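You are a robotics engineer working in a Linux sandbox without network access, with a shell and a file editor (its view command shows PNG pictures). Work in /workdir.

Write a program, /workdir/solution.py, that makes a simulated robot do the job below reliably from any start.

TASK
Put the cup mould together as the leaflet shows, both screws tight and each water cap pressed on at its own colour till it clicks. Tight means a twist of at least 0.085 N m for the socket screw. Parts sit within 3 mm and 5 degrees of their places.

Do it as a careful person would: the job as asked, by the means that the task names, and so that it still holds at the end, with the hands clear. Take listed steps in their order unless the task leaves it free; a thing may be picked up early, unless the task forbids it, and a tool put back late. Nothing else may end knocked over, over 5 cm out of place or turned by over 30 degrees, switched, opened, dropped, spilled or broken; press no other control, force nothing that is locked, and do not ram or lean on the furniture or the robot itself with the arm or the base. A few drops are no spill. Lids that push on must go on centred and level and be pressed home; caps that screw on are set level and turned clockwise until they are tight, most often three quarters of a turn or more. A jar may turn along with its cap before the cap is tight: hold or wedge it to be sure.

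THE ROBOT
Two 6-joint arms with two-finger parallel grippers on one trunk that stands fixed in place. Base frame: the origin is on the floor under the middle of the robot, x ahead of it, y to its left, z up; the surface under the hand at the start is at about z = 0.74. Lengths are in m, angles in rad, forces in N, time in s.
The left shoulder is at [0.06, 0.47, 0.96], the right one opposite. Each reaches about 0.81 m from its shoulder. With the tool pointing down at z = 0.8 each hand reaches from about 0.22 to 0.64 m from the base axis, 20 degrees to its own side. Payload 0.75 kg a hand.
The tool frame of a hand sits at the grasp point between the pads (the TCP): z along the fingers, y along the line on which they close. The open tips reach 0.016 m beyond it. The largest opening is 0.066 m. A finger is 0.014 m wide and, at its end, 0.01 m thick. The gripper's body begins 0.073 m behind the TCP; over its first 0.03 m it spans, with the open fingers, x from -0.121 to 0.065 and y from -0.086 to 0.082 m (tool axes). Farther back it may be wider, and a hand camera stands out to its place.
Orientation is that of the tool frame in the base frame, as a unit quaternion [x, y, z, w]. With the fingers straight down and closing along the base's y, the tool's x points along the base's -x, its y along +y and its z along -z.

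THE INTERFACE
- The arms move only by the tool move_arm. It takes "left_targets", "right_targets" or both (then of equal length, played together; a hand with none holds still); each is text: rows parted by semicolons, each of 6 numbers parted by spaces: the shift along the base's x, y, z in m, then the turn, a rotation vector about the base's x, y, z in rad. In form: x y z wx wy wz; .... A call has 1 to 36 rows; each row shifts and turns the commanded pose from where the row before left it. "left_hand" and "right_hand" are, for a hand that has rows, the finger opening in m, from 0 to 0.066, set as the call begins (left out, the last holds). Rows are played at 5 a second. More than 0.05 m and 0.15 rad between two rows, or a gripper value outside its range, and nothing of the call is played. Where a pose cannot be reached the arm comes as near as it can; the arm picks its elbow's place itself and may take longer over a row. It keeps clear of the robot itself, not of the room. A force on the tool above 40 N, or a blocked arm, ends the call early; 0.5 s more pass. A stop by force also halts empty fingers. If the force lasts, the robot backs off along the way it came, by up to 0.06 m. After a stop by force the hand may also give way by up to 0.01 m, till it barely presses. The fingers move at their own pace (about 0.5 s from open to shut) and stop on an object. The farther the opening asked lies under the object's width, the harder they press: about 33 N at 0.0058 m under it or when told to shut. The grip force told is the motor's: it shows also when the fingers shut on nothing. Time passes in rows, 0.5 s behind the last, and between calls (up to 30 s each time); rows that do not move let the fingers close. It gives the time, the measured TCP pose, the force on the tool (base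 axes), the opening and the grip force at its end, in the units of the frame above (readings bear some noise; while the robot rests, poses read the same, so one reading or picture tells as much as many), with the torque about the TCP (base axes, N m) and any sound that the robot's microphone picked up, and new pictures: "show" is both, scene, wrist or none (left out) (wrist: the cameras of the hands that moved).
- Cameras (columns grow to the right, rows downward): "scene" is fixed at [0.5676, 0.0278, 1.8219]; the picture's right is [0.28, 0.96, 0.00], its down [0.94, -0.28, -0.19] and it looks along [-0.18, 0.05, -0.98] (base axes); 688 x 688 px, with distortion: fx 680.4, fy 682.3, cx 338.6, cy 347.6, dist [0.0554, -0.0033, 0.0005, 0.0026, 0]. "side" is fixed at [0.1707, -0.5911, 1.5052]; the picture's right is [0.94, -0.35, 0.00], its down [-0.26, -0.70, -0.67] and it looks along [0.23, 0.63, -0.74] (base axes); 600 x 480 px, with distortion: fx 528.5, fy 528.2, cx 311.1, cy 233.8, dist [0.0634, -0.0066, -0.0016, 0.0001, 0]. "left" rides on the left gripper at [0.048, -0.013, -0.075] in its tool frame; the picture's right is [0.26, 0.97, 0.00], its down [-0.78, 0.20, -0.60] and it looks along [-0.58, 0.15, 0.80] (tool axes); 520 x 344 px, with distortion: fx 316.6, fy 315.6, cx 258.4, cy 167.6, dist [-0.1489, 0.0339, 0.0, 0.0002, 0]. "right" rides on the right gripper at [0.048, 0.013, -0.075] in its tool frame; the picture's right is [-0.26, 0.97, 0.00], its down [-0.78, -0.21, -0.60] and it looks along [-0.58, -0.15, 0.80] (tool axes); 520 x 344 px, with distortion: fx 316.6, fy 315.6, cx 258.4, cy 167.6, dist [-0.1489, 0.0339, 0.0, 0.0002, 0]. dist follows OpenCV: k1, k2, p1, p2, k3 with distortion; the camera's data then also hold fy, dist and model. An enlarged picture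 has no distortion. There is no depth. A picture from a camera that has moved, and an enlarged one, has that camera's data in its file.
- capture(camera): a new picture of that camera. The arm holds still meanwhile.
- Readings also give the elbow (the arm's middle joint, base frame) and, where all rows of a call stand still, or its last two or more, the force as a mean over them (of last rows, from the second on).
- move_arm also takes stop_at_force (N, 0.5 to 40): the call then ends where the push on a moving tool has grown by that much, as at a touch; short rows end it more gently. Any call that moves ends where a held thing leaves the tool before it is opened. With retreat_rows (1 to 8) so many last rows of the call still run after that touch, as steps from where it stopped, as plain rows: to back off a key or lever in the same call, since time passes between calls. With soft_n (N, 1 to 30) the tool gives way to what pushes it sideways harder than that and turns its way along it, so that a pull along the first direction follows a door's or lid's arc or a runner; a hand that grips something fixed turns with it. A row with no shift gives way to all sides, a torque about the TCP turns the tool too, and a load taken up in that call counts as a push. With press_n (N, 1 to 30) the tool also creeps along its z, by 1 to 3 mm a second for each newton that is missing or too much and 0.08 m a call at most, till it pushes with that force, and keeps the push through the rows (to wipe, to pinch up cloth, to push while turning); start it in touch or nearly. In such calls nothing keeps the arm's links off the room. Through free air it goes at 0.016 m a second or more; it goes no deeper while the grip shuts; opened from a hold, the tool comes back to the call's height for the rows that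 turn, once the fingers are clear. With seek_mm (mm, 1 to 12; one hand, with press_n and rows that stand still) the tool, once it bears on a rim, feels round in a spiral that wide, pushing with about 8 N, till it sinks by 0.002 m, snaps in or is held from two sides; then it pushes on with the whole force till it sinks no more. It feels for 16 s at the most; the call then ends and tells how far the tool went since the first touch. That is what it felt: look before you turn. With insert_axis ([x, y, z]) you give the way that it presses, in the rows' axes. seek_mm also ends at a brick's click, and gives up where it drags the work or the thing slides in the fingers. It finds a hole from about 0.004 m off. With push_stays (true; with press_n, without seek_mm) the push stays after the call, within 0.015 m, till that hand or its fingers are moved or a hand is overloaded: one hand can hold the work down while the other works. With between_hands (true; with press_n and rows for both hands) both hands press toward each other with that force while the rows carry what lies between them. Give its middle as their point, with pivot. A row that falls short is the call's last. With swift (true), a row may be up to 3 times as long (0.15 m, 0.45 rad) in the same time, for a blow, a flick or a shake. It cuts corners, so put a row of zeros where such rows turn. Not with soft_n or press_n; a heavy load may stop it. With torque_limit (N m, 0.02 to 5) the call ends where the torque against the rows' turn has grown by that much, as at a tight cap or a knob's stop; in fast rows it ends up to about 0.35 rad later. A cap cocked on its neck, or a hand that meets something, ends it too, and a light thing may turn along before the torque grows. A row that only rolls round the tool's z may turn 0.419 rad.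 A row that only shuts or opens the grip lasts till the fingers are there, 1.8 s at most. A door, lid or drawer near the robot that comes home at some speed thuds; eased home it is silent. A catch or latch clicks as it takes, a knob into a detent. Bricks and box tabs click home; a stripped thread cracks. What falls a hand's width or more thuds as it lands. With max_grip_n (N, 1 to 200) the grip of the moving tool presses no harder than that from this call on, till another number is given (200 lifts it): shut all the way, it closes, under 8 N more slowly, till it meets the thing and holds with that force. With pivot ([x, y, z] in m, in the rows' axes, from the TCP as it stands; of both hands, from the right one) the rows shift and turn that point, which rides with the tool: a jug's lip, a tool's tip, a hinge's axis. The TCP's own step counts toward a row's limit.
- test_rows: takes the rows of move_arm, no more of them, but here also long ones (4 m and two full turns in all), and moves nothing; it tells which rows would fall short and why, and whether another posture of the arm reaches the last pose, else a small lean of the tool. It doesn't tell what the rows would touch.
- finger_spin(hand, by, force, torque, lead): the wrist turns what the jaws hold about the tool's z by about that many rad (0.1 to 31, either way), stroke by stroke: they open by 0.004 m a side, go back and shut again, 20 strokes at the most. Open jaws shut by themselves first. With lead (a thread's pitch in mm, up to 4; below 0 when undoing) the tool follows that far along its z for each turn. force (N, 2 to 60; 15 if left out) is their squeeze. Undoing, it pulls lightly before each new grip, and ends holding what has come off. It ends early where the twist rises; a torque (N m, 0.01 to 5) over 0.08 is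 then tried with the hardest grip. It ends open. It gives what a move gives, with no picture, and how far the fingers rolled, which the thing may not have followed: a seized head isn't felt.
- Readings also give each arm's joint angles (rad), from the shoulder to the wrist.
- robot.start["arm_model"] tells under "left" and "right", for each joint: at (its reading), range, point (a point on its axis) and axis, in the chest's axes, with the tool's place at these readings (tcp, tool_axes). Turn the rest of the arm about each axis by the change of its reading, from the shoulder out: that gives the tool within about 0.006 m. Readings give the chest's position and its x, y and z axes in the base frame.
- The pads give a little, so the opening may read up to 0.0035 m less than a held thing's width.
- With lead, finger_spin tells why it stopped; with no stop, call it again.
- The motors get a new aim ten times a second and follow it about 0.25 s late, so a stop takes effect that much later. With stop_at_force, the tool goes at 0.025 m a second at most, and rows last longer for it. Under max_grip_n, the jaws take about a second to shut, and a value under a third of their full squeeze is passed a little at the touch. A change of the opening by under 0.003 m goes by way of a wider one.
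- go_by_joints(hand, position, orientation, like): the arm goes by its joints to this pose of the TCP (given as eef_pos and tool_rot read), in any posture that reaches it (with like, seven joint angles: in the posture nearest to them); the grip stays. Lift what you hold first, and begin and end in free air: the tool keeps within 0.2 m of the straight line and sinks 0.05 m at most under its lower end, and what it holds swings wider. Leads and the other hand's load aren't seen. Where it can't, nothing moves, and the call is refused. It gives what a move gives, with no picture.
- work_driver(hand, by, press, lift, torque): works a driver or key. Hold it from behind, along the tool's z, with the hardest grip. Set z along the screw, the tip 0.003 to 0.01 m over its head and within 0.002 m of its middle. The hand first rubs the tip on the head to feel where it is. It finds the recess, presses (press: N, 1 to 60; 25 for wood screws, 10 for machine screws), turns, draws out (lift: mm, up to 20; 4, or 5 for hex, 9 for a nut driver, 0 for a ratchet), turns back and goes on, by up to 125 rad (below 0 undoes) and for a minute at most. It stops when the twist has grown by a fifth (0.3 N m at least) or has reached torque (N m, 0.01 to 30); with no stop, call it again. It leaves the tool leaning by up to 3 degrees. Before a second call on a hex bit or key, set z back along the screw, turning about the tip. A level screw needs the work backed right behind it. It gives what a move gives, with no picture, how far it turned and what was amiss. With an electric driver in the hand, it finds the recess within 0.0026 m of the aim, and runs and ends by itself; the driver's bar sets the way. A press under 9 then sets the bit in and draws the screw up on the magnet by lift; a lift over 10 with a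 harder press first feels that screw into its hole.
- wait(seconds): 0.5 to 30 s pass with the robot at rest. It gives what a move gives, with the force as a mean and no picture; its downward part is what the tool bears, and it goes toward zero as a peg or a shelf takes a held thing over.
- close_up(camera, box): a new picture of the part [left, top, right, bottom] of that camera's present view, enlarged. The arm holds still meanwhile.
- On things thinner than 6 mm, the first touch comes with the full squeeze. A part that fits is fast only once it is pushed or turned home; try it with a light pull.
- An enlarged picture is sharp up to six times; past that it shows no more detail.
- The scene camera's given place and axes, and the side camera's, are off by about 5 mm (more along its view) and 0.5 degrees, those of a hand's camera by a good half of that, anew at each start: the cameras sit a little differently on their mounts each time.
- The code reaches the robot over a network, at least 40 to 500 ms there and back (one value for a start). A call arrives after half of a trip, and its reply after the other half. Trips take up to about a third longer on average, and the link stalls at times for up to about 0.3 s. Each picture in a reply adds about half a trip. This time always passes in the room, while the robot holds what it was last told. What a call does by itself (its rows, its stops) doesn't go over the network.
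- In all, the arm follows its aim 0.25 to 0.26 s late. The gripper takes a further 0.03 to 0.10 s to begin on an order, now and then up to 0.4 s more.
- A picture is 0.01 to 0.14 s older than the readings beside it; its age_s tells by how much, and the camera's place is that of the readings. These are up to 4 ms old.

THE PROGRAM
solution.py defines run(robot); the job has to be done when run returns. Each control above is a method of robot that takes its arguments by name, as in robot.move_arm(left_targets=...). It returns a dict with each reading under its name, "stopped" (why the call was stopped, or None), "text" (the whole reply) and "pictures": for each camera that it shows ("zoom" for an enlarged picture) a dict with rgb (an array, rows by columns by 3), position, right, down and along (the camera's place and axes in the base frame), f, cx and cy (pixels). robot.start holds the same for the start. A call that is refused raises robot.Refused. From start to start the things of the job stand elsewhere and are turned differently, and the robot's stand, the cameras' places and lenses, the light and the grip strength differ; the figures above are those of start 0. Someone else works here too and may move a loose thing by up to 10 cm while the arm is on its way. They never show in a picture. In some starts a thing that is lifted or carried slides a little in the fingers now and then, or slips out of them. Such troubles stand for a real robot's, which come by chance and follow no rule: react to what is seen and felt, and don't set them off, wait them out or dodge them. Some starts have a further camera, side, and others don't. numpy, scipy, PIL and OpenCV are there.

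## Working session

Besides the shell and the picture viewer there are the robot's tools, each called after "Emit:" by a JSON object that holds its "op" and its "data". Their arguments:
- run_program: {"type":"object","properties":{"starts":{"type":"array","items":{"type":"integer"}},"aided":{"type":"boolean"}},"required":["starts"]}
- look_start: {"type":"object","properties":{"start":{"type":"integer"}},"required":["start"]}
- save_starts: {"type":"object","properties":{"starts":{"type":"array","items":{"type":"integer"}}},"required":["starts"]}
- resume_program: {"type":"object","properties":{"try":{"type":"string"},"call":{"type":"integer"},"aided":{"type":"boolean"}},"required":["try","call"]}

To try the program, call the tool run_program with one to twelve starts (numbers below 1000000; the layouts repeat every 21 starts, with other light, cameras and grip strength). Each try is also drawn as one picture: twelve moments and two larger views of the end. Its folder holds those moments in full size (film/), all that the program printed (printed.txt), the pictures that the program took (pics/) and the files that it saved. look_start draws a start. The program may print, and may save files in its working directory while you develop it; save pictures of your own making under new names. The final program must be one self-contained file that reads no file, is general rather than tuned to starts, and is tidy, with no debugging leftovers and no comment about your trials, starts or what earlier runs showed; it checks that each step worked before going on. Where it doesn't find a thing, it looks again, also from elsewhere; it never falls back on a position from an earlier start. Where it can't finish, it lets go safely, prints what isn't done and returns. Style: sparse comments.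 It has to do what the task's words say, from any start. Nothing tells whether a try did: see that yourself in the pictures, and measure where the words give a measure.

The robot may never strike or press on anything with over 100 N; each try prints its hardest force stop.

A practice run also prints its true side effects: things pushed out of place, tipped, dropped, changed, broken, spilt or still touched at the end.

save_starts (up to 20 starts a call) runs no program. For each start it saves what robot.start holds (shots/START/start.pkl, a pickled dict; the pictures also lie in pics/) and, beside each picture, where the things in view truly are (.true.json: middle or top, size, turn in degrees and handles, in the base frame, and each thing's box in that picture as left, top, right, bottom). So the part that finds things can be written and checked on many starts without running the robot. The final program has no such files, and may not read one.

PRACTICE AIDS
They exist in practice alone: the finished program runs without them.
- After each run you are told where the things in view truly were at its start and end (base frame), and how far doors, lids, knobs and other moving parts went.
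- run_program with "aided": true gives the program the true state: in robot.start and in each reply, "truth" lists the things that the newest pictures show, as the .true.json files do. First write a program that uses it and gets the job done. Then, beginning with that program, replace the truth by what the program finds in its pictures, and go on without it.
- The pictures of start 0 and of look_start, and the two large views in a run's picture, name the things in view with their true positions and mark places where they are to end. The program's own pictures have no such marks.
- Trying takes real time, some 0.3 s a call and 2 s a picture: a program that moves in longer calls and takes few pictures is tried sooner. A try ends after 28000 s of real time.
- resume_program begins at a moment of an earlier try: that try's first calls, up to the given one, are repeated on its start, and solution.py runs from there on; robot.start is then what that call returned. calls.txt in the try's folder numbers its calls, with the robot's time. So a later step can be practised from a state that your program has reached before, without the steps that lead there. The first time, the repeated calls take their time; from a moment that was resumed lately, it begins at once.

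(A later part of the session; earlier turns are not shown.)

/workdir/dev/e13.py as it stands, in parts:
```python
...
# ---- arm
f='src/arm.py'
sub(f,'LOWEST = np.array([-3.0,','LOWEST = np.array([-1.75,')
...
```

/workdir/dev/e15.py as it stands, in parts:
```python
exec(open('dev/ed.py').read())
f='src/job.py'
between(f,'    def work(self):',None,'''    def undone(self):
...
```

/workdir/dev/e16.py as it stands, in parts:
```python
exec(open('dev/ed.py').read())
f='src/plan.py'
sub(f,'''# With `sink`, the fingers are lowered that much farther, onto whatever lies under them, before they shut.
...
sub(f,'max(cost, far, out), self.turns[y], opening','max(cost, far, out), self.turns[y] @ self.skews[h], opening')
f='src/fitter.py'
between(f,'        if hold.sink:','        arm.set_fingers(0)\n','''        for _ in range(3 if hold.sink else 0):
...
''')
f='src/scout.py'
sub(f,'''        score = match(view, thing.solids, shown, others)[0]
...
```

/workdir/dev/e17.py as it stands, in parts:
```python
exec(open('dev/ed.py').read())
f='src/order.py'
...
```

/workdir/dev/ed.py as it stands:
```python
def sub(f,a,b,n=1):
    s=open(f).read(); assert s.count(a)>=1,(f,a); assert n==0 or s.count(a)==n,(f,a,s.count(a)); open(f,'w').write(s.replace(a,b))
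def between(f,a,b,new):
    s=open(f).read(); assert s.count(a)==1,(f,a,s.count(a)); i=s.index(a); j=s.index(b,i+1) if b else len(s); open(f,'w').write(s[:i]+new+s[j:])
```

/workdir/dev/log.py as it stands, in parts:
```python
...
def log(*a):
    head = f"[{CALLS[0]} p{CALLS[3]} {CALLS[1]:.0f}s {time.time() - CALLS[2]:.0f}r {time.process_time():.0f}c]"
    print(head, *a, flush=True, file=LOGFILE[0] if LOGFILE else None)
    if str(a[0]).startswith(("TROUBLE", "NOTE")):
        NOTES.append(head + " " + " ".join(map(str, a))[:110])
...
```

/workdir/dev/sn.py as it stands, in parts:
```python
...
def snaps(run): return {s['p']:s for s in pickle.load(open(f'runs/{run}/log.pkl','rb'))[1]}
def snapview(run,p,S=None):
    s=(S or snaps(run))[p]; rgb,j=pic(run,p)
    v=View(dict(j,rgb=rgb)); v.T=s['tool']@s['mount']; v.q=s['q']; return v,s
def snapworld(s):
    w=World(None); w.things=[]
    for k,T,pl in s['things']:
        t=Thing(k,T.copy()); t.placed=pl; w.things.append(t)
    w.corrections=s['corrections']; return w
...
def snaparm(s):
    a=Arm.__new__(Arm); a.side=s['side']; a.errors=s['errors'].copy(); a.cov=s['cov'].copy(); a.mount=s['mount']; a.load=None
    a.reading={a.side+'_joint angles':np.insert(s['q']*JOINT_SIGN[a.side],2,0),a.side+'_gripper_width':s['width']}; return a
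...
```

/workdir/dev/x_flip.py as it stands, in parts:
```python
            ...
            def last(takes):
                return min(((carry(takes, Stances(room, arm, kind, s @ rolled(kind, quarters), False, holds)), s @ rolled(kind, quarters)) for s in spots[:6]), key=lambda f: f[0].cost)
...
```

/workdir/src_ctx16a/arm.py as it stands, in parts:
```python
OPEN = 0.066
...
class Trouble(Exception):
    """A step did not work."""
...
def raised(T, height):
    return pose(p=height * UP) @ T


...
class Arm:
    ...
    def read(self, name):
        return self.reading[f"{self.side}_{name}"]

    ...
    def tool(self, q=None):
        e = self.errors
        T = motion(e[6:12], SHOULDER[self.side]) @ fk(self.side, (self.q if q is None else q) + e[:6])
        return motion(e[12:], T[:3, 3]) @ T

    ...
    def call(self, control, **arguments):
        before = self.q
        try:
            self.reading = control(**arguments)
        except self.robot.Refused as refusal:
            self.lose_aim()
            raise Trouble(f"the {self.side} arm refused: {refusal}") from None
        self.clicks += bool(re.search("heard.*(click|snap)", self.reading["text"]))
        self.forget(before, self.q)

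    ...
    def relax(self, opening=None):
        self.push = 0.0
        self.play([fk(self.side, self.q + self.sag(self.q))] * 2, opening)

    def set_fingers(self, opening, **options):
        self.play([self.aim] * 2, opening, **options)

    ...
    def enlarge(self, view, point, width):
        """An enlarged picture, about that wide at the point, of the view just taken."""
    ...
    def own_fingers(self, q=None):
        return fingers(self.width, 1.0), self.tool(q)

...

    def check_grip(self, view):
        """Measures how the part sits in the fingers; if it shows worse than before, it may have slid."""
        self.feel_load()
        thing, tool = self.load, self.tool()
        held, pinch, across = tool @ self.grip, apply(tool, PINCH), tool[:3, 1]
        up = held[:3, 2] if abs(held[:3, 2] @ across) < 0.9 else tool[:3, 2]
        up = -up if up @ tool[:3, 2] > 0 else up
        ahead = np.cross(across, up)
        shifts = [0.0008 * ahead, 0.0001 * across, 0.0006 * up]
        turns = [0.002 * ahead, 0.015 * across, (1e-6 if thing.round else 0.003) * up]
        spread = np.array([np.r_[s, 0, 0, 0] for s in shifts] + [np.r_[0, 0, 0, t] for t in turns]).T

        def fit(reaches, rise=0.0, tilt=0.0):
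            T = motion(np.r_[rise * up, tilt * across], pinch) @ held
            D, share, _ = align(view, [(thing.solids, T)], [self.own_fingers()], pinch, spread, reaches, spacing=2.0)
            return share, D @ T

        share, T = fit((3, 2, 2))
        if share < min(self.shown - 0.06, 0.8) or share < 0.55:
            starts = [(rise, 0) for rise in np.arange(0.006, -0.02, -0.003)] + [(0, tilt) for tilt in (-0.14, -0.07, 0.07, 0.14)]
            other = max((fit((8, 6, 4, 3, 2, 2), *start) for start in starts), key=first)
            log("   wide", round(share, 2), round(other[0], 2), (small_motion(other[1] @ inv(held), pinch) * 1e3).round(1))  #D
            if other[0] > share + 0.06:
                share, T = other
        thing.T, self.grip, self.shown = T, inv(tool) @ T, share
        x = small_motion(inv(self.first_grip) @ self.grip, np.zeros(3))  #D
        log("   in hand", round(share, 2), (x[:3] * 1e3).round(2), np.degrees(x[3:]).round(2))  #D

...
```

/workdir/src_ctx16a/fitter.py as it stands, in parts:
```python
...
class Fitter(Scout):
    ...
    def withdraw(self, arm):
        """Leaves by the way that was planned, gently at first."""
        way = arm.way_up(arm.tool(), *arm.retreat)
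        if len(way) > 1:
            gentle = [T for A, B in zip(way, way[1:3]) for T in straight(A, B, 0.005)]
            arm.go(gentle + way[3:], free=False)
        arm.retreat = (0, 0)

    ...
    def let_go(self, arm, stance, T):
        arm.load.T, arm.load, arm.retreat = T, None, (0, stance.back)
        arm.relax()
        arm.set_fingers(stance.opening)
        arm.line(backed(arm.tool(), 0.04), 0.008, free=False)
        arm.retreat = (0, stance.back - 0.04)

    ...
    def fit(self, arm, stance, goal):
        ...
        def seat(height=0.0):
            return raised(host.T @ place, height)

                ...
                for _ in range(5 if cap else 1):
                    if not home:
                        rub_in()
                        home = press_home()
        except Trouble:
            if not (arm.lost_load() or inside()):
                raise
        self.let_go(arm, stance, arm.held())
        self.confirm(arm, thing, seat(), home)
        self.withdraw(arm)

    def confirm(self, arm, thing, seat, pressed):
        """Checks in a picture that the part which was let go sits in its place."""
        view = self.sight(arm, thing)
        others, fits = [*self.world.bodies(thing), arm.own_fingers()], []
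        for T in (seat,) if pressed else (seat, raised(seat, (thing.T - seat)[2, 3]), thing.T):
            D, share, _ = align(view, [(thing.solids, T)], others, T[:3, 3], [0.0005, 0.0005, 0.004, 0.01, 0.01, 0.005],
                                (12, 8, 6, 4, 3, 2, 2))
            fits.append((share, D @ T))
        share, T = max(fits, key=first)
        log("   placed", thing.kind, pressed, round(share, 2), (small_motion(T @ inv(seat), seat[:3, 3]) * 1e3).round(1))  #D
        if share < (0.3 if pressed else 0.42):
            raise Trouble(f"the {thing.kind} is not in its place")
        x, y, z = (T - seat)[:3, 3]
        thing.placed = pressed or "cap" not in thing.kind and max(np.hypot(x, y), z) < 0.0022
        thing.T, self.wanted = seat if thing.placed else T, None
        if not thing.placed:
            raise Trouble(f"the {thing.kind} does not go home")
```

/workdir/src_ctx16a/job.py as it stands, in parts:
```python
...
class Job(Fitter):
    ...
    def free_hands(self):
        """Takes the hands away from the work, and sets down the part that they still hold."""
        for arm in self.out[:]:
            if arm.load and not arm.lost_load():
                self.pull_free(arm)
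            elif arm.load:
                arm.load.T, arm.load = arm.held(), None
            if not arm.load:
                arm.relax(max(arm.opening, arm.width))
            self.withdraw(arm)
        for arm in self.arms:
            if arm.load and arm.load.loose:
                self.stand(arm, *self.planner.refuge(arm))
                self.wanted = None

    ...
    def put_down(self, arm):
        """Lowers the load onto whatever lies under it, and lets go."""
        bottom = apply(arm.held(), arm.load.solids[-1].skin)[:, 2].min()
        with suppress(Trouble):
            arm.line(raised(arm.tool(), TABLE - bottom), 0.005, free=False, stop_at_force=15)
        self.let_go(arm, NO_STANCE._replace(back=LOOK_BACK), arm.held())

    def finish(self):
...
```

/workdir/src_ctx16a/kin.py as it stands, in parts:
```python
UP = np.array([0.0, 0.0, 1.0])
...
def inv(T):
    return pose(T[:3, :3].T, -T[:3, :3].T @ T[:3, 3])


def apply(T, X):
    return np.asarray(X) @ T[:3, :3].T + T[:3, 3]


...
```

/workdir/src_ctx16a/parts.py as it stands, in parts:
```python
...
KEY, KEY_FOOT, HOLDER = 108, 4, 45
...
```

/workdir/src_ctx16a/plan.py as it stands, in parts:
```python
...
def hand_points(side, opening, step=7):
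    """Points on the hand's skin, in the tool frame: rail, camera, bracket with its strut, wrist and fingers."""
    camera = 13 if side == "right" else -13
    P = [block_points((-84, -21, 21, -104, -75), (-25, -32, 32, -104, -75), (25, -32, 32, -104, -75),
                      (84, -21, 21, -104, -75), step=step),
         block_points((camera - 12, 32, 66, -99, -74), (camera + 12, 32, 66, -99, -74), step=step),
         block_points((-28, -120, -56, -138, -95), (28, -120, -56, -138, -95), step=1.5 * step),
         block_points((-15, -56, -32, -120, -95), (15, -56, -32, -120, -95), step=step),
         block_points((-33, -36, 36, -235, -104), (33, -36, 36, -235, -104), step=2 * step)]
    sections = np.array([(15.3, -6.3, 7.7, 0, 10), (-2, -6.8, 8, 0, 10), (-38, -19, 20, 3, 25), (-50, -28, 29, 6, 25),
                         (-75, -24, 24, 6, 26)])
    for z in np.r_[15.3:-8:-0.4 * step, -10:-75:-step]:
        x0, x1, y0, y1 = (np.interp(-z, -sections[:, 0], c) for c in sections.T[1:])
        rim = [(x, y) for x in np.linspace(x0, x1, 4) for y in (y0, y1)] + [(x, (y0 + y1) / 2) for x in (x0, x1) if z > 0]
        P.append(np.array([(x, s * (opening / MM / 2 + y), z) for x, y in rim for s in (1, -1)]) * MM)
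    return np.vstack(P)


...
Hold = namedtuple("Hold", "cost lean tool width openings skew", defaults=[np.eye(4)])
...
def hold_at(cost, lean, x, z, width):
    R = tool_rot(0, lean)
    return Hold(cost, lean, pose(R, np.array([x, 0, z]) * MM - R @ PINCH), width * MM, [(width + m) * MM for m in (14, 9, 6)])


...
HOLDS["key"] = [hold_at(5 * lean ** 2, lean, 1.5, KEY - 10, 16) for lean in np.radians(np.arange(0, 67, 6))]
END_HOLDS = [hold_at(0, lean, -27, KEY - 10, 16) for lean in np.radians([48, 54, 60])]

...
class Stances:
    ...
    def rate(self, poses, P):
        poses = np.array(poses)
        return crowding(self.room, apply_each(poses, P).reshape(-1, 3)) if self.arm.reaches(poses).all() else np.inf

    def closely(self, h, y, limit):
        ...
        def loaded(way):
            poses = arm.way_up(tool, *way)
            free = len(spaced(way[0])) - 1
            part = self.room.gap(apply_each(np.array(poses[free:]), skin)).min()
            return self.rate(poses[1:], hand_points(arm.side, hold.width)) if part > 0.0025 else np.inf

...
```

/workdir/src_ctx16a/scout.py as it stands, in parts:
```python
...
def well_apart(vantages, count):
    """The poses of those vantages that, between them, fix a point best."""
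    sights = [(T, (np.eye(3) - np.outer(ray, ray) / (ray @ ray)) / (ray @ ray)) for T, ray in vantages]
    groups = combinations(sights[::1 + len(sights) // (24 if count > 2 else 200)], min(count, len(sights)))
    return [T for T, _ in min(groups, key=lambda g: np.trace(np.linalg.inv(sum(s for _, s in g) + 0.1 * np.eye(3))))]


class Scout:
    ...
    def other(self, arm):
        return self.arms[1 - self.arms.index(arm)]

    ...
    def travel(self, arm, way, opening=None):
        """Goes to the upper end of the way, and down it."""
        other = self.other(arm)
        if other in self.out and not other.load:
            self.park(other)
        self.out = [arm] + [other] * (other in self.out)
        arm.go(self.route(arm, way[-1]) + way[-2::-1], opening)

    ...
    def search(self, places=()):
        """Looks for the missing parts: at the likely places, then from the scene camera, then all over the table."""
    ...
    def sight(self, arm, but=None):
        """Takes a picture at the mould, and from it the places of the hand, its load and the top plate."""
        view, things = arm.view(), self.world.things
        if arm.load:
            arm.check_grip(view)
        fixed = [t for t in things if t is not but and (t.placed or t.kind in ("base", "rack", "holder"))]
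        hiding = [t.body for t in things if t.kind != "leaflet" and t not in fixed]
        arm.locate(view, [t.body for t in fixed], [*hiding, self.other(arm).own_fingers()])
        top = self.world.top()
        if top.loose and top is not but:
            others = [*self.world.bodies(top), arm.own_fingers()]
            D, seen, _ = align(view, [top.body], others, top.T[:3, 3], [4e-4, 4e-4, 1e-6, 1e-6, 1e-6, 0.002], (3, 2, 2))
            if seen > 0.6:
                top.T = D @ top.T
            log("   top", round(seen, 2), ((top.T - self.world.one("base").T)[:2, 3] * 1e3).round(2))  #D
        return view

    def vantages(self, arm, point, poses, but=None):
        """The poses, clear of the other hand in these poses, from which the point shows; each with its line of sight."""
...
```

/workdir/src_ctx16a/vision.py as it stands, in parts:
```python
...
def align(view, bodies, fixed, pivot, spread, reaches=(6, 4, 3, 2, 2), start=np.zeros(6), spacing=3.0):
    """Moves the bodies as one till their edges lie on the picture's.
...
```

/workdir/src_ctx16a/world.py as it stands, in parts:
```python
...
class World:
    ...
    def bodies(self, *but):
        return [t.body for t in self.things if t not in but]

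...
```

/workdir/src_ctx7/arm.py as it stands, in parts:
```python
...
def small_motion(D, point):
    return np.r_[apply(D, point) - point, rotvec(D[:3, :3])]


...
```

```bash
cd /workdir; export OMP_NUM_THREADS=1 OPENBLAS_NUM_THREADS=1; cat dev/ed.py; cat > /tmp/e1.py <<'E'
exec(open('dev/ed.py').read())
sub('src/plan.py','return self.rate(poses[1:], hand_points(arm.side, hold.width))','return self.rate(poses, hand_points(arm.side, hold.width))')
sub('src/plan.py',' + [(x, (y0 + y1) / 2) for x in (x0, x1) if z > 0]',' + [(x, (y0 + y1) / 2) for x in (x0, x1)]')
sub('src/plan.py','END_HOLDS = [hold_at(0, lean, -27, KEY - 10, 16) for lean','END_HOLDS = [hold_at(0, lean, -27, KEY - 10, 16)._replace(openings=[0.05]) for lean')
sub('src/arm.py','''        self.clicks += bool(re.search("heard.*(click|snap)", self.reading["text"]))
''','''        heard = "".join(re.findall("heard.*", self.reading["text"]))
        self.clicks += ("click" in heard or "snap" in heard) - ("pop" in heard)
''')
sub('src/fitter.py','''        arm.relax()
        arm.set_fingers(stance.opening)
''','''        with suppress(Trouble):
            arm.relax()
        arm.set_fingers(stance.opening)
''')
sub('src/fitter.py','self.confirm(arm, thing, seat(), home)','self.confirm(arm, thing, seat(), arm.clicks > clicks if cap else home)')
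between('src/fitter.py','''        """Checks in a picture that the part which was let go''','''        x, y, z = (T - seat)[:3, 3]
''','''        """Checks in a picture, and if in doubt from elsewhere too, that the part which was let go sits in its place."""
        starts, top = (seat,) if pressed else (seat, raised(seat, (thing.T - seat)[2, 3]), thing.T), apply(seat, thing.solids[0].hi * UP)

        def fits(view):
            others = [*self.world.bodies(thing), arm.own_fingers()]
            for T in starts:
                D, share, _ = align(view, [(thing.solids, T)], others, T[:3, 3], [0.0005, 0.0005, 0.004, 0.01, 0.01, 0.005],
                                    (12, 8, 6, 4, 3, 2, 2))
                yield share, D @ T

        share, T = max(fits(self.sight(arm, thing)), key=first)
        log("   placed", thing.kind, pressed, round(share, 2), (small_motion(T @ inv(seat), seat[:3, 3]) * 1e3).round(1))  #D
        if share < (0.3 if pressed else 0.55):
            self.withdraw(arm)
            found = [(0, T)]
            for post in well_apart(list(self.vantages(arm, top, [self.other(arm).tool()], thing)), 2):
                self.travel(arm, [post], OPEN)
                found += fits(arm.enlarge(self.sight(arm, thing), top, 0.16))
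            share, T = max(found, key=first)
            log("NOTE second look", thing.kind, round(share, 2), (small_motion(T @ inv(seat), seat[:3, 3]) * 1e3).round(1))  #D
            if share < 0.5:
                raise Trouble(f"the {thing.kind} is not in its place")
''')
E
python3 /tmp/e1.py; sed -n '/def confirm/,$p' src/fitter.py; (timeout 500 python3 dev/p1.py 0 7 2 5 13 > my/p1_a.txt 2>&1 &); (timeout 500 python3 dev/p1.py 16 18 1 12 15 > my/p1_b.txt 2>&1 &) ; awk '/\] pillar/{f=1} /\] stripper/{f=0} f' runs/033_start85/log.txt | grep -v -E "locate|top " | cut -c1-160 | sed -n 25,110p
```

```text
def sub(f,a,b,n=1):
    s=open(f).read(); assert s.count(a)>=1,(f,a); assert n==0 or s.count(a)==n,(f,a,s.count(a)); open(f,'w').write(s.replace(a,b))
def between(f,a,b,new):
    s=open(f).read(); assert s.count(a)==1,(f,a,s.count(a)); i=s.index(a); j=s.index(b,i+1) if b else len(s); open(f,'w').write(s[:i]+new+s[j:])
    def confirm(self, arm, thing, seat, pressed):
        """Checks in a picture, and if in doubt from elsewhere too, that the part which was let go sits in its place."""
        starts, top = (seat,) if pressed else (seat, raised(seat, (thing.T - seat)[2, 3]), thing.T), apply(seat, thing.solids[0].hi * UP)

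        def fits(view):
            others = [*self.world.bodies(thing), arm.own_fingers()]
            for T in starts:
                D, share, _ = align(view, [(thing.solids, T)], others, T[:3, 3], [0.0005, 0.0005, 0.004, 0.01, 0.01, 0.005],
                                    (12, 8, 6, 4, 3, 2, 2))
                yield share, D @ T

        share, T = max(fits(self.sight(arm, thing)), key=first)
        log("   placed", thing.kind, pressed, round(share, 2), (small_motion(T @ inv(seat), seat[:3, 3]) * 1e3).round(1))  #D
        if share < (0.3 if pressed else 0.55):
            self.withdraw(arm)
            found = [(0, T)]
            for post in well_apart(list(self.vantages(arm, top, [self.other(arm).tool()], thing)), 2):
                self.travel(arm, [post], OPEN)
                found += fits(arm.enlarge(self.sight(arm, thing), top, 0.16))
            share, T = max(found, key=first)
            log("NOTE second look", thing.kind, round(share, 2), (small_motion(T @ inv(seat), seat[:3, 3]) * 1e3).round(1))  #D
            if share < 0.5:
                raise Trouble(f"the {thing.kind} is not in its place")
        x, y, z = (T - seat)[:3, 3]
        thing.placed = pressed or "cap" not in thing.kind and max(np.hypot(x, y), z) < 0.0022
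        thing.T, self.wanted = seat if thing.placed else T, None
        if not thing.placed:
            raise Trouble(f"the {thing.kind} does not go home")
[211 p65 512s 776r 88c]    in hand 0.56 [ 0.4  -0.01  0.68] [-0.24 -0.11  0.  ]
[211 p65 512s 776r 89c]    sits [ 0.72  0.13 -0.54 -0.1  -0.32  0.21]
[215 p66 519s 788r 89c]    placed pillar True 0.72 [ 0.2  0.3  0.3 -2.1  4.8  0. ]
[216 p66 523s 793r 90c] pillar left 36.0 [(np.float64(0.0), np.float64(-0.65), 0.026, 0.055, 0.032, 0.0), (np.float64(0.3), np.float64(0.39), 0.026, 0.055, 0.06
[218 p67 528s 802r 91c]    seen pillar 0.56 0.73 [ 0.1 -0.5 -0. ]
[220 p68 532s 807r 91c]    seen pillar 0.54 0.72 [ 0.3  0.7 -0. ]
[220 p68 532s 807r 91c]    room 4.0 4.0 [0. 0. 0.]
[228 p68 546s 824r 91c]    at grasp [-1.2  0.2 -0.6 -3.3 -4.4  0.3]
[229 p68 548s 824r 91c]    gripped 0.0107 33.2 [-1.2  0.3 -0.5 -2.9 -3.5  1.6]
[230 p68 552s 828r 91c]    lifted 0.0106 [2.0, -1.6, -4.2]
[231 p69 552s 829r 91c]    in hand 0.84 [1.93 0.11 0.  ] [ 0.06 -1.46  0.  ]
[233 p70 556s 832r 91c]    in hand 0.84 [1.37 0.1  0.06] [ 0.06 -0.97 -0.  ]
[235 p71 560s 836r 92c]    wide 0.75 0.81 [ 0.1 -0.3 -0.1 -8.4 -3.7 -0. ]
[235 p71 560s 836r 92c]    in hand 0.75 [ 1.41  0.07 -0.07] [ 0.05 -0.99 -0.  ]
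[235 p71 560s 836r 92c]    hover [-0.1   0.68 25.14  0.09 -0.2   0.24]
[241 p71 571s 842r 92c]    ready [ 1.75  0.73  2.34 -0.14 -0.93 -0.86] [ 0.94 -0.83]
[242 p71 572s 843r 92c]    touch [ 2.86  0.52 22.37 -0.15 -1.22 -0.94] [2.6, -3.2, 1.0]
[243 p71 576s 848r 92c]    rubbed [-0.86  0.42 14.85 -0.57 -0.23 -1.11] [-5.4, 4.8, 0.6]
[244 p72 576s 850r 93c]    wide 0.68 0.75 [-0.4  0.8  6.4 31.9 15.1 -0.4]
[244 p72 576s 850r 93c]    in hand 0.75 [-1.1  -0.16  6.31] [-0.08  1.03 -0.  ]
[244 p72 576s 850r 93c]    now at [-3.44 -0.17 21.18 -0.81  1.81 -1.12]
[245 p72 581s 856r 93c]    rubbed [-3.3   1.01 18.94 -0.78  1.64 -1.12] [0.3, -0.7, 1.3]
[246 p73 581s 859r 94c]    wide 0.58 0.68 [  0.5  -1.    0.4 -24.4  -9.2   0.3]
[246 p73 581s 859r 94c]    in hand 0.68 [ 1.   -0.09  6.74] [-0.1  -0.47 -0.  ]
[246 p73 581s 859r 94c]    now at [-1.12  0.46 18.93 -0.81  0.14 -1.15]
[247 p73 586s 865r 94c]    rubbed [-1.63 -0.33 17.53 -0.97  0.41 -1.32] [-6.4, 6.1, 0.4]
[248 p74 586s 867r 94c]    wide 0.57 0.68 [  0.4  -0.7   0.6 -18.1  -8.    0.3]
[248 p74 586s 867r 94c]    in hand 0.68 [2.52 0.08 7.44] [-0.06 -1.6  -0.  ]
[248 p74 586s 867r 95c]    now at [-0.19 -0.04 18.06 -0.9  -0.71 -1.34]
[250 p75 590s 873r 95c]    in hand 0.65 [ 1.38 -0.05  7.33] [-0.12 -0.96 -0.  ]
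[250 p75 590s 873r 95c]    hover [-2.04 -0.13 19.82 -0.48  0.76  0.06]
[256 p75 600s 887r 95c]    ready [ 1.07  0.02  4.27 -0.07 -0.17 -1.13] [-0.31 -0.06]
[257 p75 602s 889r 95c]    touch [ 0.5  -0.61 20.81 -0.29  0.12 -1.14] [-6.9, 10.0, 0.3]
[258 p75 606s 894r 95c]    rubbed [-1.47  0.2  15.79 -0.44  0.61 -1.05] [-1.4, 1.6, 1.1]
[259 p76 606s 896r 96c]    wide 0.51 0.66 [ 0.2 -0.3  4.2 -0.1 -0.2 -0. ]
[259 p76 606s 896r 96c]    in hand 0.66 [ 1.59 -0.   11.54] [-0.11 -0.97 -0.  ]
[259 p76 606s 897r 96c]    now at [-1.59 -0.08 19.28 -0.49  0.7  -1.04]
[260 p76 611s 901r 96c]    rubbed [-2.42 -0.06 16.45 -0.5   0.83 -0.97] [-5.4, 5.7, 0.0]
[261 p77 611s 904r 96c]    wide 0.51 0.65 [-0.1  0.3  3.   3.1  2.2 -0. ]
[261 p77 611s 904r 96c]    in hand 0.65 [ 1.04 -0.08 14.56] [-0.16 -0.76 -0.  ]
[261 p77 611s 905r 97c]    now at [-2.57 -0.13 20.14 -0.48  0.96 -0.99]
[262 p77 616s 911r 97c]    rubbed [-2.35 -0.73 18.45 -0.22  1.08 -1.26] [-4.8, 5.0, 0.8]
[263 p78 616s 913r 97c]    in hand 0.61 [ 2.15 -0.05 14.86] [-0.18 -1.71 -0.01]
[263 p78 616s 914r 97c]    now at [-1.28  0.14 19.14 -0.27  0.09 -1.17]
[265 p79 619s 920r 97c]    wide 0.5 0.66 [ 0.2 -0.2 -2.1 -5.7 -2.6 -0. ]
[265 p79 619s 920r 97c]    in hand 0.66 [ 2.69  0.   12.78] [-0.17 -2.07 -0.01]
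[265 p79 619s 920r 98c]    hover [-0.91  0.05 18.73 -0.15  0.16  0.1 ]
[271 p79 629s 933r 98c]    ready [ 0.01  0.52  1.7  -0.19 -0.31 -0.37] [0.19 0.56]
[272 p79 630s 936r 98c]    touch [-0.28 -0.34 19.82 -0.1  -0.24 -0.09] [-2.7, 3.4, 0.4]
[273 p79 634s 941r 98c]    rubbed [-0.89 -0.49 15.16 -0.27  0.08 -0.24] [-6.9, 7.1, 1.2]
[274 p80 634s 944r 98c]    wide 0.41 0.58 [ 0.2 -0.3  2.8 -9.3 -4.5  0. ]
[274 p80 634s 944r 98c]    in hand 0.58 [ 3.26  0.09 15.66] [-0.13 -2.66 -0.01]
[274 p80 634s 944r 98c]    now at [-0.34  0.02 18.14 -0.25 -0.5  -0.19]
[275 p80 640s 951r 99c]    rubbed [-0.35 -0.1  16.01 -0.21 -0.58 -0.28] [-1.7, 1.3, 1.0]
[276 p81 640s 953r 99c]    wide 0.46 0.57 [ 0.9 -1.9  0.8 37.4 15.1 -0. ]
[276 p81 640s 953r 99c]    in hand 0.57 [ 4.14  0.23 16.41] [-0.11 -0.35 -0.  ]
[276 p81 640s 954r 99c]    now at [ 0.49  0.12 17.16 -0.21  1.72 -0.26]
[277 p81 645s 959r 99c]    rubbed [-0.22  0.88 16.46 -0.33  1.78 -0.19] [-0.1, 0.0, 0.6]
[278 p82 645s 961r 99c]    in hand 0.56 [ 5.13  0.34 16.79] [-0.09 -1.03 -0.  ]
[278 p82 645s 961r 100c]    now at [ 1.02  0.21 16.91 -0.29  1.09 -0.26]
[280 p83 648s 968r 100c]    wide 0.42 0.45 [-0.1  0.3 -0.4 -7.5 -2.6 -0. ]
[280 p83 648s 968r 100c]    in hand 0.42 [ 4.66  0.3  16.69] [-0.13 -1.24 -0.  ]
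[280 p83 648s 968r 100c]    hover [-0.52  0.17 18.34  0.18 -0.34 -0.16]
[286 p83 658s 982r 100c]    ready [ 0.11  1.05  2.76  0.01 -0.16  1.75] [0.54 0.9 ]
[287 p83 660s 984r 100c]    touch [ 1.67  1.08 23.71  0.11 -0.59  1.6 ] [-7.2, 8.8, 0.9]
[288 p83 664s 989r 101c]    rubbed [ 0.67  1.54 18.63 -0.13 -0.21  1.61] [2.0, -2.4, 1.5]
[289 p84 664s 992r 101c]    in hand 0.56 [ 3.9   0.18 16.63] [-0.28 -1.96 -0.01]
[289 p84 664s 992r 101c]    now at [-0.26  0.52 18.45 -0.33 -0.88  1.58]
[290 p84 669s 997r 101c]    rubbed [-1.05 -0.04 16.36 -0.32 -0.7   1.3 ] [-7.9, 7.4, 1.6]
[291 p85 669s 999r 101c]    wide 0.41 0.63 [ -0.5   1.1   2.5 -12.1  -2.9  -0. ]
[291 p85 669s 999r 101c]    in hand 0.63 [ 3.01  0.07 19.2 ] [-0.41 -2.66 -0.01]
[291 p85 669s 999r 101c]    now at [-1.74  0.03 19.56 -0.42 -1.45  1.31]
[292 p85 674s 1005r 101c]    rubbed [-0.31  0.38 19.72 -0.41 -1.79  1.42] [-5.5, 5.3, 0.2]
[293 p86 674s 1006r 101c]    in hand 0.62 [ 1.8   0.01 18.9 ] [-0.45 -1.85 -0.01]
[293 p86 674s 1006r 102c]    now at [-1.34  0.01 19.22 -0.46 -0.99  1.42]
[293 p86 674s 1006r 102c] TROUBLE the pillar does not go in
[296 p87 685s 1023r 103c]    wide 0.36 0.84 [ -0.3  -0.7 -19.    2.3  -2.1   0. ]
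[296 p87 685s 1023r 103c]    in hand 0.84 [ 2.88 -0.1  -0.05] [-0.36 -1.69 -0.01]
[298 p87 690s 1028r 103c]    lowered [ 0.07 -0.26  0.35  0.06  0.27  0.05] [1.5, 0.1, 1.7]
[299 p88 690s 1030r 103c]    in hand 0.85 [ 2.92 -0.07 -0.1 ] [-0.32 -1.51 -0.01]
[299 p88 690s 1030r 103c]    standing [ 0.14 -0.44  0.31  0.11  0.43  0.08]
[303 p89 696s 1037r 104c]    seen pillar 0.65 0.9 [-0.3  1.4 -0. ]
[304 p89 701s 1043r 106c] pillar right 8.0 [(np.float64(0.0), np.float64(3.01), 0.026, 0.055, 0.025, 0.0), (np.float64(0.2), np.float64(2.62), 0.026, 0.055, 0.0
[308 p90 722s 1064r 106c]    seen pillar 0.66 1.0 [-0.4 -0.7 -0. ]
[310 p91 725s 1069r 107c]    seen pillar 0.63 1.0 [ 0.1 -0.1 -0. ]
[310 p91 725s 1069r 107c]    room 4.0 4.0 [0. 0. 0.]
```

```bash
cd /workdir; export OMP_NUM_THREADS=1 OPENBLAS_NUM_THREADS=1; cat > /tmp/e2.py <<'E'
exec(open('dev/ed.py').read())
sub('src/arm.py','def check_grip(self, view):','def check_grip(self, view, hiding=()):')
sub('src/arm.py','align(view, [(thing.solids, T)], [self.own_fingers()], pinch, spread, reaches, spacing=2.0)','align(view, [(thing.solids, T)], [self.own_fingers(), *hiding], pinch, spread, reaches, spacing=2.0)')
sub('src/scout.py','''        if arm.load:
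            arm.check_grip(view)
        fixed = [t for t in things if t is not but and (t.placed or t.kind in ("base", "rack", "holder"))]
''','''        fixed = [t for t in things if t is not but and (t.placed or t.kind in ("base", "rack", "holder"))]
        if arm.load:
            arm.check_grip(view, [t.body for t in fixed])
''')
sub('src/job.py','''from''','''from''',0) if 0 else 0
E
python3 /tmp/e2.py; cat > dev/t12.py <<'E'
exec(open('dev/sn.py').read())
import time
def log(*a): pass
kinds=sys.argv[1].split(',')
for st in sys.argv[2:]:
    run=f'033_start{st}'; S=snaps(run); state={}; last=None
    for p in sorted(S):
        s=S[p]
        if s['load'] is None:
            if last and last[0]==s['side']: last=None
            continue
        w=snapworld(s); thing=w.things[s['load']]
        if thing.kind not in kinds and kinds!=['all']: continue
        if last!=(s['side'],s['load']): last=(s['side'],s['load']); state={k:(s['grip'],1.0) for k in(0,1)}; g0=s['grip']; print('--',st,thing.kind)
        v,_=snapview(run,p,S); out=[]
        for k in (0,1):
            a=snaparm(s); a.load=thing; a.hold=Hold(0,0,0,0,0); a.grip,a.shown=state[k]; a.first_grip=g0; t0=time.time()
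            a.check_grip(v,[t.body for t in w.things if t.placed or t.kind in('base','rack','holder')]*k); state[k]=(a.grip,a.shown)
            x=small_motion(inv(g0)@a.grip,np.zeros(3)); out.append(f'{a.shown:.2f} {(x[:3]*1e3).round(1)} {np.degrees(x[3:5]).round(1)} {time.time()-t0:.1f}s'.ljust(46))
        print(p,round((s['tool']@g0)[2,3]*1e3-740,1),*out)
E
timeout 200 python3 dev/t12.py pillar 85 163
```

```text
-- 85 pillar
60 118.0 0.79 [0.1 0.2 0.6] [0.1 0.2] 0.6s              0.79 [0.1 0.2 0.6] [0.1 0.2] 0.6s             
61 73.5 0.83 [0.1 0.2 0.7] [0.  0.2] 0.0s              0.83 [0.1 0.2 0.7] [0.  0.2] 0.0s             
62 36.3 0.86 [0.1 0.1 0.7] [-0.1  0.1] 0.0s            0.86 [0.1 0.1 0.7] [-0.1  0.1] 0.0s           
63 29.0 0.90 [0.3 0.1 0.7] [-0.1 -0. ] 0.0s            0.90 [0.3 0.1 0.7] [-0.1 -0. ] 0.0s           
64 24.6 0.83 [0.2 0.  0.7] [-0.2 -0. ] 0.0s            0.88 [-0.1 -0.   0.7] [-0.2  0.3] 0.0s        
65 10.2 0.56 [ 0.4 -0.   0.7] [-0.2 -0.1] 0.5s         0.85 [-0.2 -0.   0.7] [-0.2  0.4] 0.0s        
-- 85 pillar
69 117.1 0.84 [1.9 0.1 0. ] [ 0.1 -1.5] 0.0s            0.84 [1.9 0.1 0. ] [ 0.1 -1.5] 0.0s           
70 74.4 0.84 [1.4 0.1 0.1] [ 0.1 -1. ] 0.0s            0.84 [1.4 0.1 0.1] [ 0.1 -1. ] 0.0s           
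71 35.9 0.75 [ 1.4  0.1 -0.1] [ 0. -1.] 0.3s           0.75 [ 1.4  0.1 -0.1] [ 0. -1.] 0.5s          
72 26.9 0.75 [-1.1 -0.2  6.3] [-0.1  1. ] 0.4s         0.79 [ 1.6  0.1 -0. ] [ 0.1 -1.2] 0.0s        
73 24.6 0.68 [ 1.  -0.1  6.7] [-0.1 -0.5] 0.5s         0.70 [ 1.8  0.1 -0.1] [ 0.  -1.4] 0.4s        
74 22.8 0.68 [2.5 0.1 7.4] [-0.1 -1.6] 0.4s            0.74 [1.9 0.1 0. ] [ 0.  -1.5] 0.0s           
75 23.9 0.65 [ 1.4 -0.   7.3] [-0.1 -1. ] 0.0s         0.76 [2.2 0.  0.1] [ 0.  -1.7] 0.0s           
76 20.5 0.66 [ 1.6 -0.  11.5] [-0.1 -1. ] 0.5s         0.76 [2.1 0.  0.1] [ 0.  -1.6] 0.0s           
77 17.0 0.65 [ 1.  -0.1 14.6] [-0.2 -0.8] 0.6s         0.75 [2.5 0.  0.1] [-0. -2.] 0.0s             
78 15.9 0.61 [ 2.1 -0.1 14.9] [-0.2 -1.7] 0.0s         0.72 [ 2.8 -0.   0.1] [-0.1 -2.4] 0.0s        
79 18.6 0.66 [ 2.7  0.  12.8] [-0.2 -2.1] 0.7s         0.72 [ 2.9 -0.   0.1] [-0.1 -2.5] 0.1s        
80 14.5 0.58 [ 3.3  0.1 15.7] [-0.1 -2.7] 0.6s         0.70 [ 2.9 -0.   0.1] [-0.1 -2.5] 0.0s        
81 12.5 0.57 [ 4.1  0.2 16.4] [-0.1 -0.3] 0.6s         0.73 [ 2.9 -0.   0.1] [-0.1 -2.6] 0.0s        
82 12.2 0.56 [ 5.1  0.3 16.8] [-0.1 -1. ] 0.0s         0.71 [ 3.2 -0.   0.1] [-0.1 -2.8] 0.0s        
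83 14.5 0.42 [ 4.7  0.3 16.7] [-0.1 -1.2] 0.5s         0.66 [ 3.8 -0.1  0.1] [-0.1 -3.4] 0.0s        
84 14.0 0.56 [ 3.9  0.2 16.6] [-0.3 -2. ] 0.0s         0.67 [ 4.3 -0.1  0. ] [-0.1 -3.8] 0.0s        
85 11.8 0.63 [ 3.   0.1 19.2] [-0.4 -2.7] 0.5s         0.63 [ 4.3 -0.1  0.1] [-0.1 -3.8] 0.0s        
86 12.6 0.62 [ 1.8  0.  18.9] [-0.4 -1.8] 0.1s         0.70 [3.7 0.  0.1] [-0.1 -3.1] 0.0s           
87 -0.3 0.84 [ 2.9 -0.1 -0. ] [-0.4 -1.7] 0.6s         0.81 [3.9 0.1 0.1] [-0.  -3.2] 0.0s           
88 0.5 0.85 [ 2.9 -0.1 -0.1] [-0.3 -1.5] 0.0s         0.81 [3.9 0.1 0.2] [ 0.  -3.2] 0.0s           
-- 85 pillar
92 134.6 0.90 [ 0.2 -0.   0. ] [ 0.  -0.6] 0.0s         0.90 [ 0.2 -0.   0. ] [ 0.  -0.6] 0.0s        
93 74.0 0.88 [ 0.2 -0.1  0. ] [-0.  -0.5] 0.0s         0.88 [ 0.2 -0.1  0. ] [-0.  -0.5] 0.0s        
94 36.7 0.88 [ 0.2 -0.1  0. ] [ 0.  -0.5] 0.0s         0.88 [ 0.2 -0.1  0. ] [ 0.  -0.5] 0.0s        
95 29.2 0.89 [ 0.1 -0.1  0. ] [ 0.  -0.5] 0.0s         0.88 [ 0.1 -0.   0. ] [ 0.  -0.5] 0.0s        
96 28.1 0.88 [ 0.8 -0.2  0.2] [-0.1 -1.2] 0.0s         0.86 [ 0.  -0.   0.1] [ 0.  -0.5] 0.0s        
97 27.2 0.84 [ 1.6 -0.3  0.3] [-0.2 -1.9] 0.1s         0.86 [-0. -0.  0.] [ 0.  -0.4] 0.1s           
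98 11.7 0.70 [ 1.6 -0.3  0.1] [-0.2 -1.8] 0.4s         0.79 [ 0.6 -0.  -0. ] [ 0.  -0.9] 0.7s        
-- 163 pillar
61 120.1 0.86 [ 1.5  0.1 -0.5] [0.  0.4] 0.5s           0.86 [ 1.5  0.1 -0.5] [0.  0.4] 0.6s          
62 74.3 0.82 [ 1.9  0.1 -0.6] [-0. -0.] 0.0s           0.82 [ 1.9  0.1 -0.6] [-0. -0.] 0.0s          
63 36.5 0.83 [ 2.   0.1 -0.5] [-0.  -0.3] 0.0s         0.83 [ 2.   0.1 -0.5] [-0.  -0.3] 0.0s        
64 29.5 0.85 [ 1.8  0.  -0.4] [-0.1 -0.1] 0.0s         0.85 [ 1.8  0.  -0.4] [-0.1 -0.1] 0.0s        
65 28.8 0.85 [ 2.1  0.1 -0.3] [-0.1 -0.4] 0.0s         0.82 [ 1.5 -0.  -0.4] [-0.1  0.3] 0.0s        
66 28.4 0.81 [ 1.5 -0.2  3.7] [-0.1 -0.3] 0.4s         0.79 [ 1.8 -0.1 -0.6] [-0.2  0.2] 0.0s        
67 31.5 0.76 [ 1.3 -0.3  3.1] [-0.2  0.1] 0.0s         0.81 [ 2.1 -0.1 -0.6] [-0.2 -0.1] 0.0s        
68 24.0 0.78 [ 2.7 -0.1  3.6] [-0.1 -1.3] 0.0s         0.85 [ 2.3 -0.2 -0.6] [-0.3 -0.3] 0.0s        
69 24.7 0.73 [ 2.7 -0.1  3.5] [-0.1 -1.3] 0.0s         0.83 [ 2.5 -0.2 -0.5] [-0.3 -0.6] 0.1s        
70 11.0 0.57 [ 2.7 -0.1  3.5] [-0.1 -1.4] 0.4s         0.85 [ 2.6 -0.2 -0.5] [-0.4 -0.8] 0.0s        
71 12.8 0.56 [ 2.7 -0.1  3.5] [-0.1 -1.4] 0.0s         0.86 [ 2.7 -0.3 -0.4] [-0.4 -0.9] 0.1s        
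72 11.6 0.58 [ 2.7 -0.2  3.5] [-0.1 -1.3] 0.0s         0.82 [ 2.7 -0.3 -0.4] [-0.4 -0.8] 0.1s        
-- 163 pillar
76 120.2 0.87 [ 0.6 -0.   0.1] [0.  0.3] 0.0s           0.87 [ 0.6 -0.   0.1] [0.  0.3] 0.0s          
77 76.8 0.89 [ 0.5 -0.   0.1] [0.  0.4] 0.0s           0.89 [ 0.5 -0.   0.1] [0.  0.4] 0.0s          
78 37.4 0.85 [ 0.6 -0.   0.1] [0.  0.3] 0.0s           0.85 [ 0.6 -0.   0.1] [0.  0.3] 0.0s          
79 26.0 0.71 [ 0.5 -0.1  0.1] [0.  0.2] 0.5s           0.80 [ 0.3 -0.1  0.1] [0.  0.4] 0.0s          
80 11.5 0.49 [ 0.5 -0.1  0.2] [0.  0.1] 0.4s           0.81 [ 0.3 -0.1  0.2] [0.  0.3] 0.0s          
```

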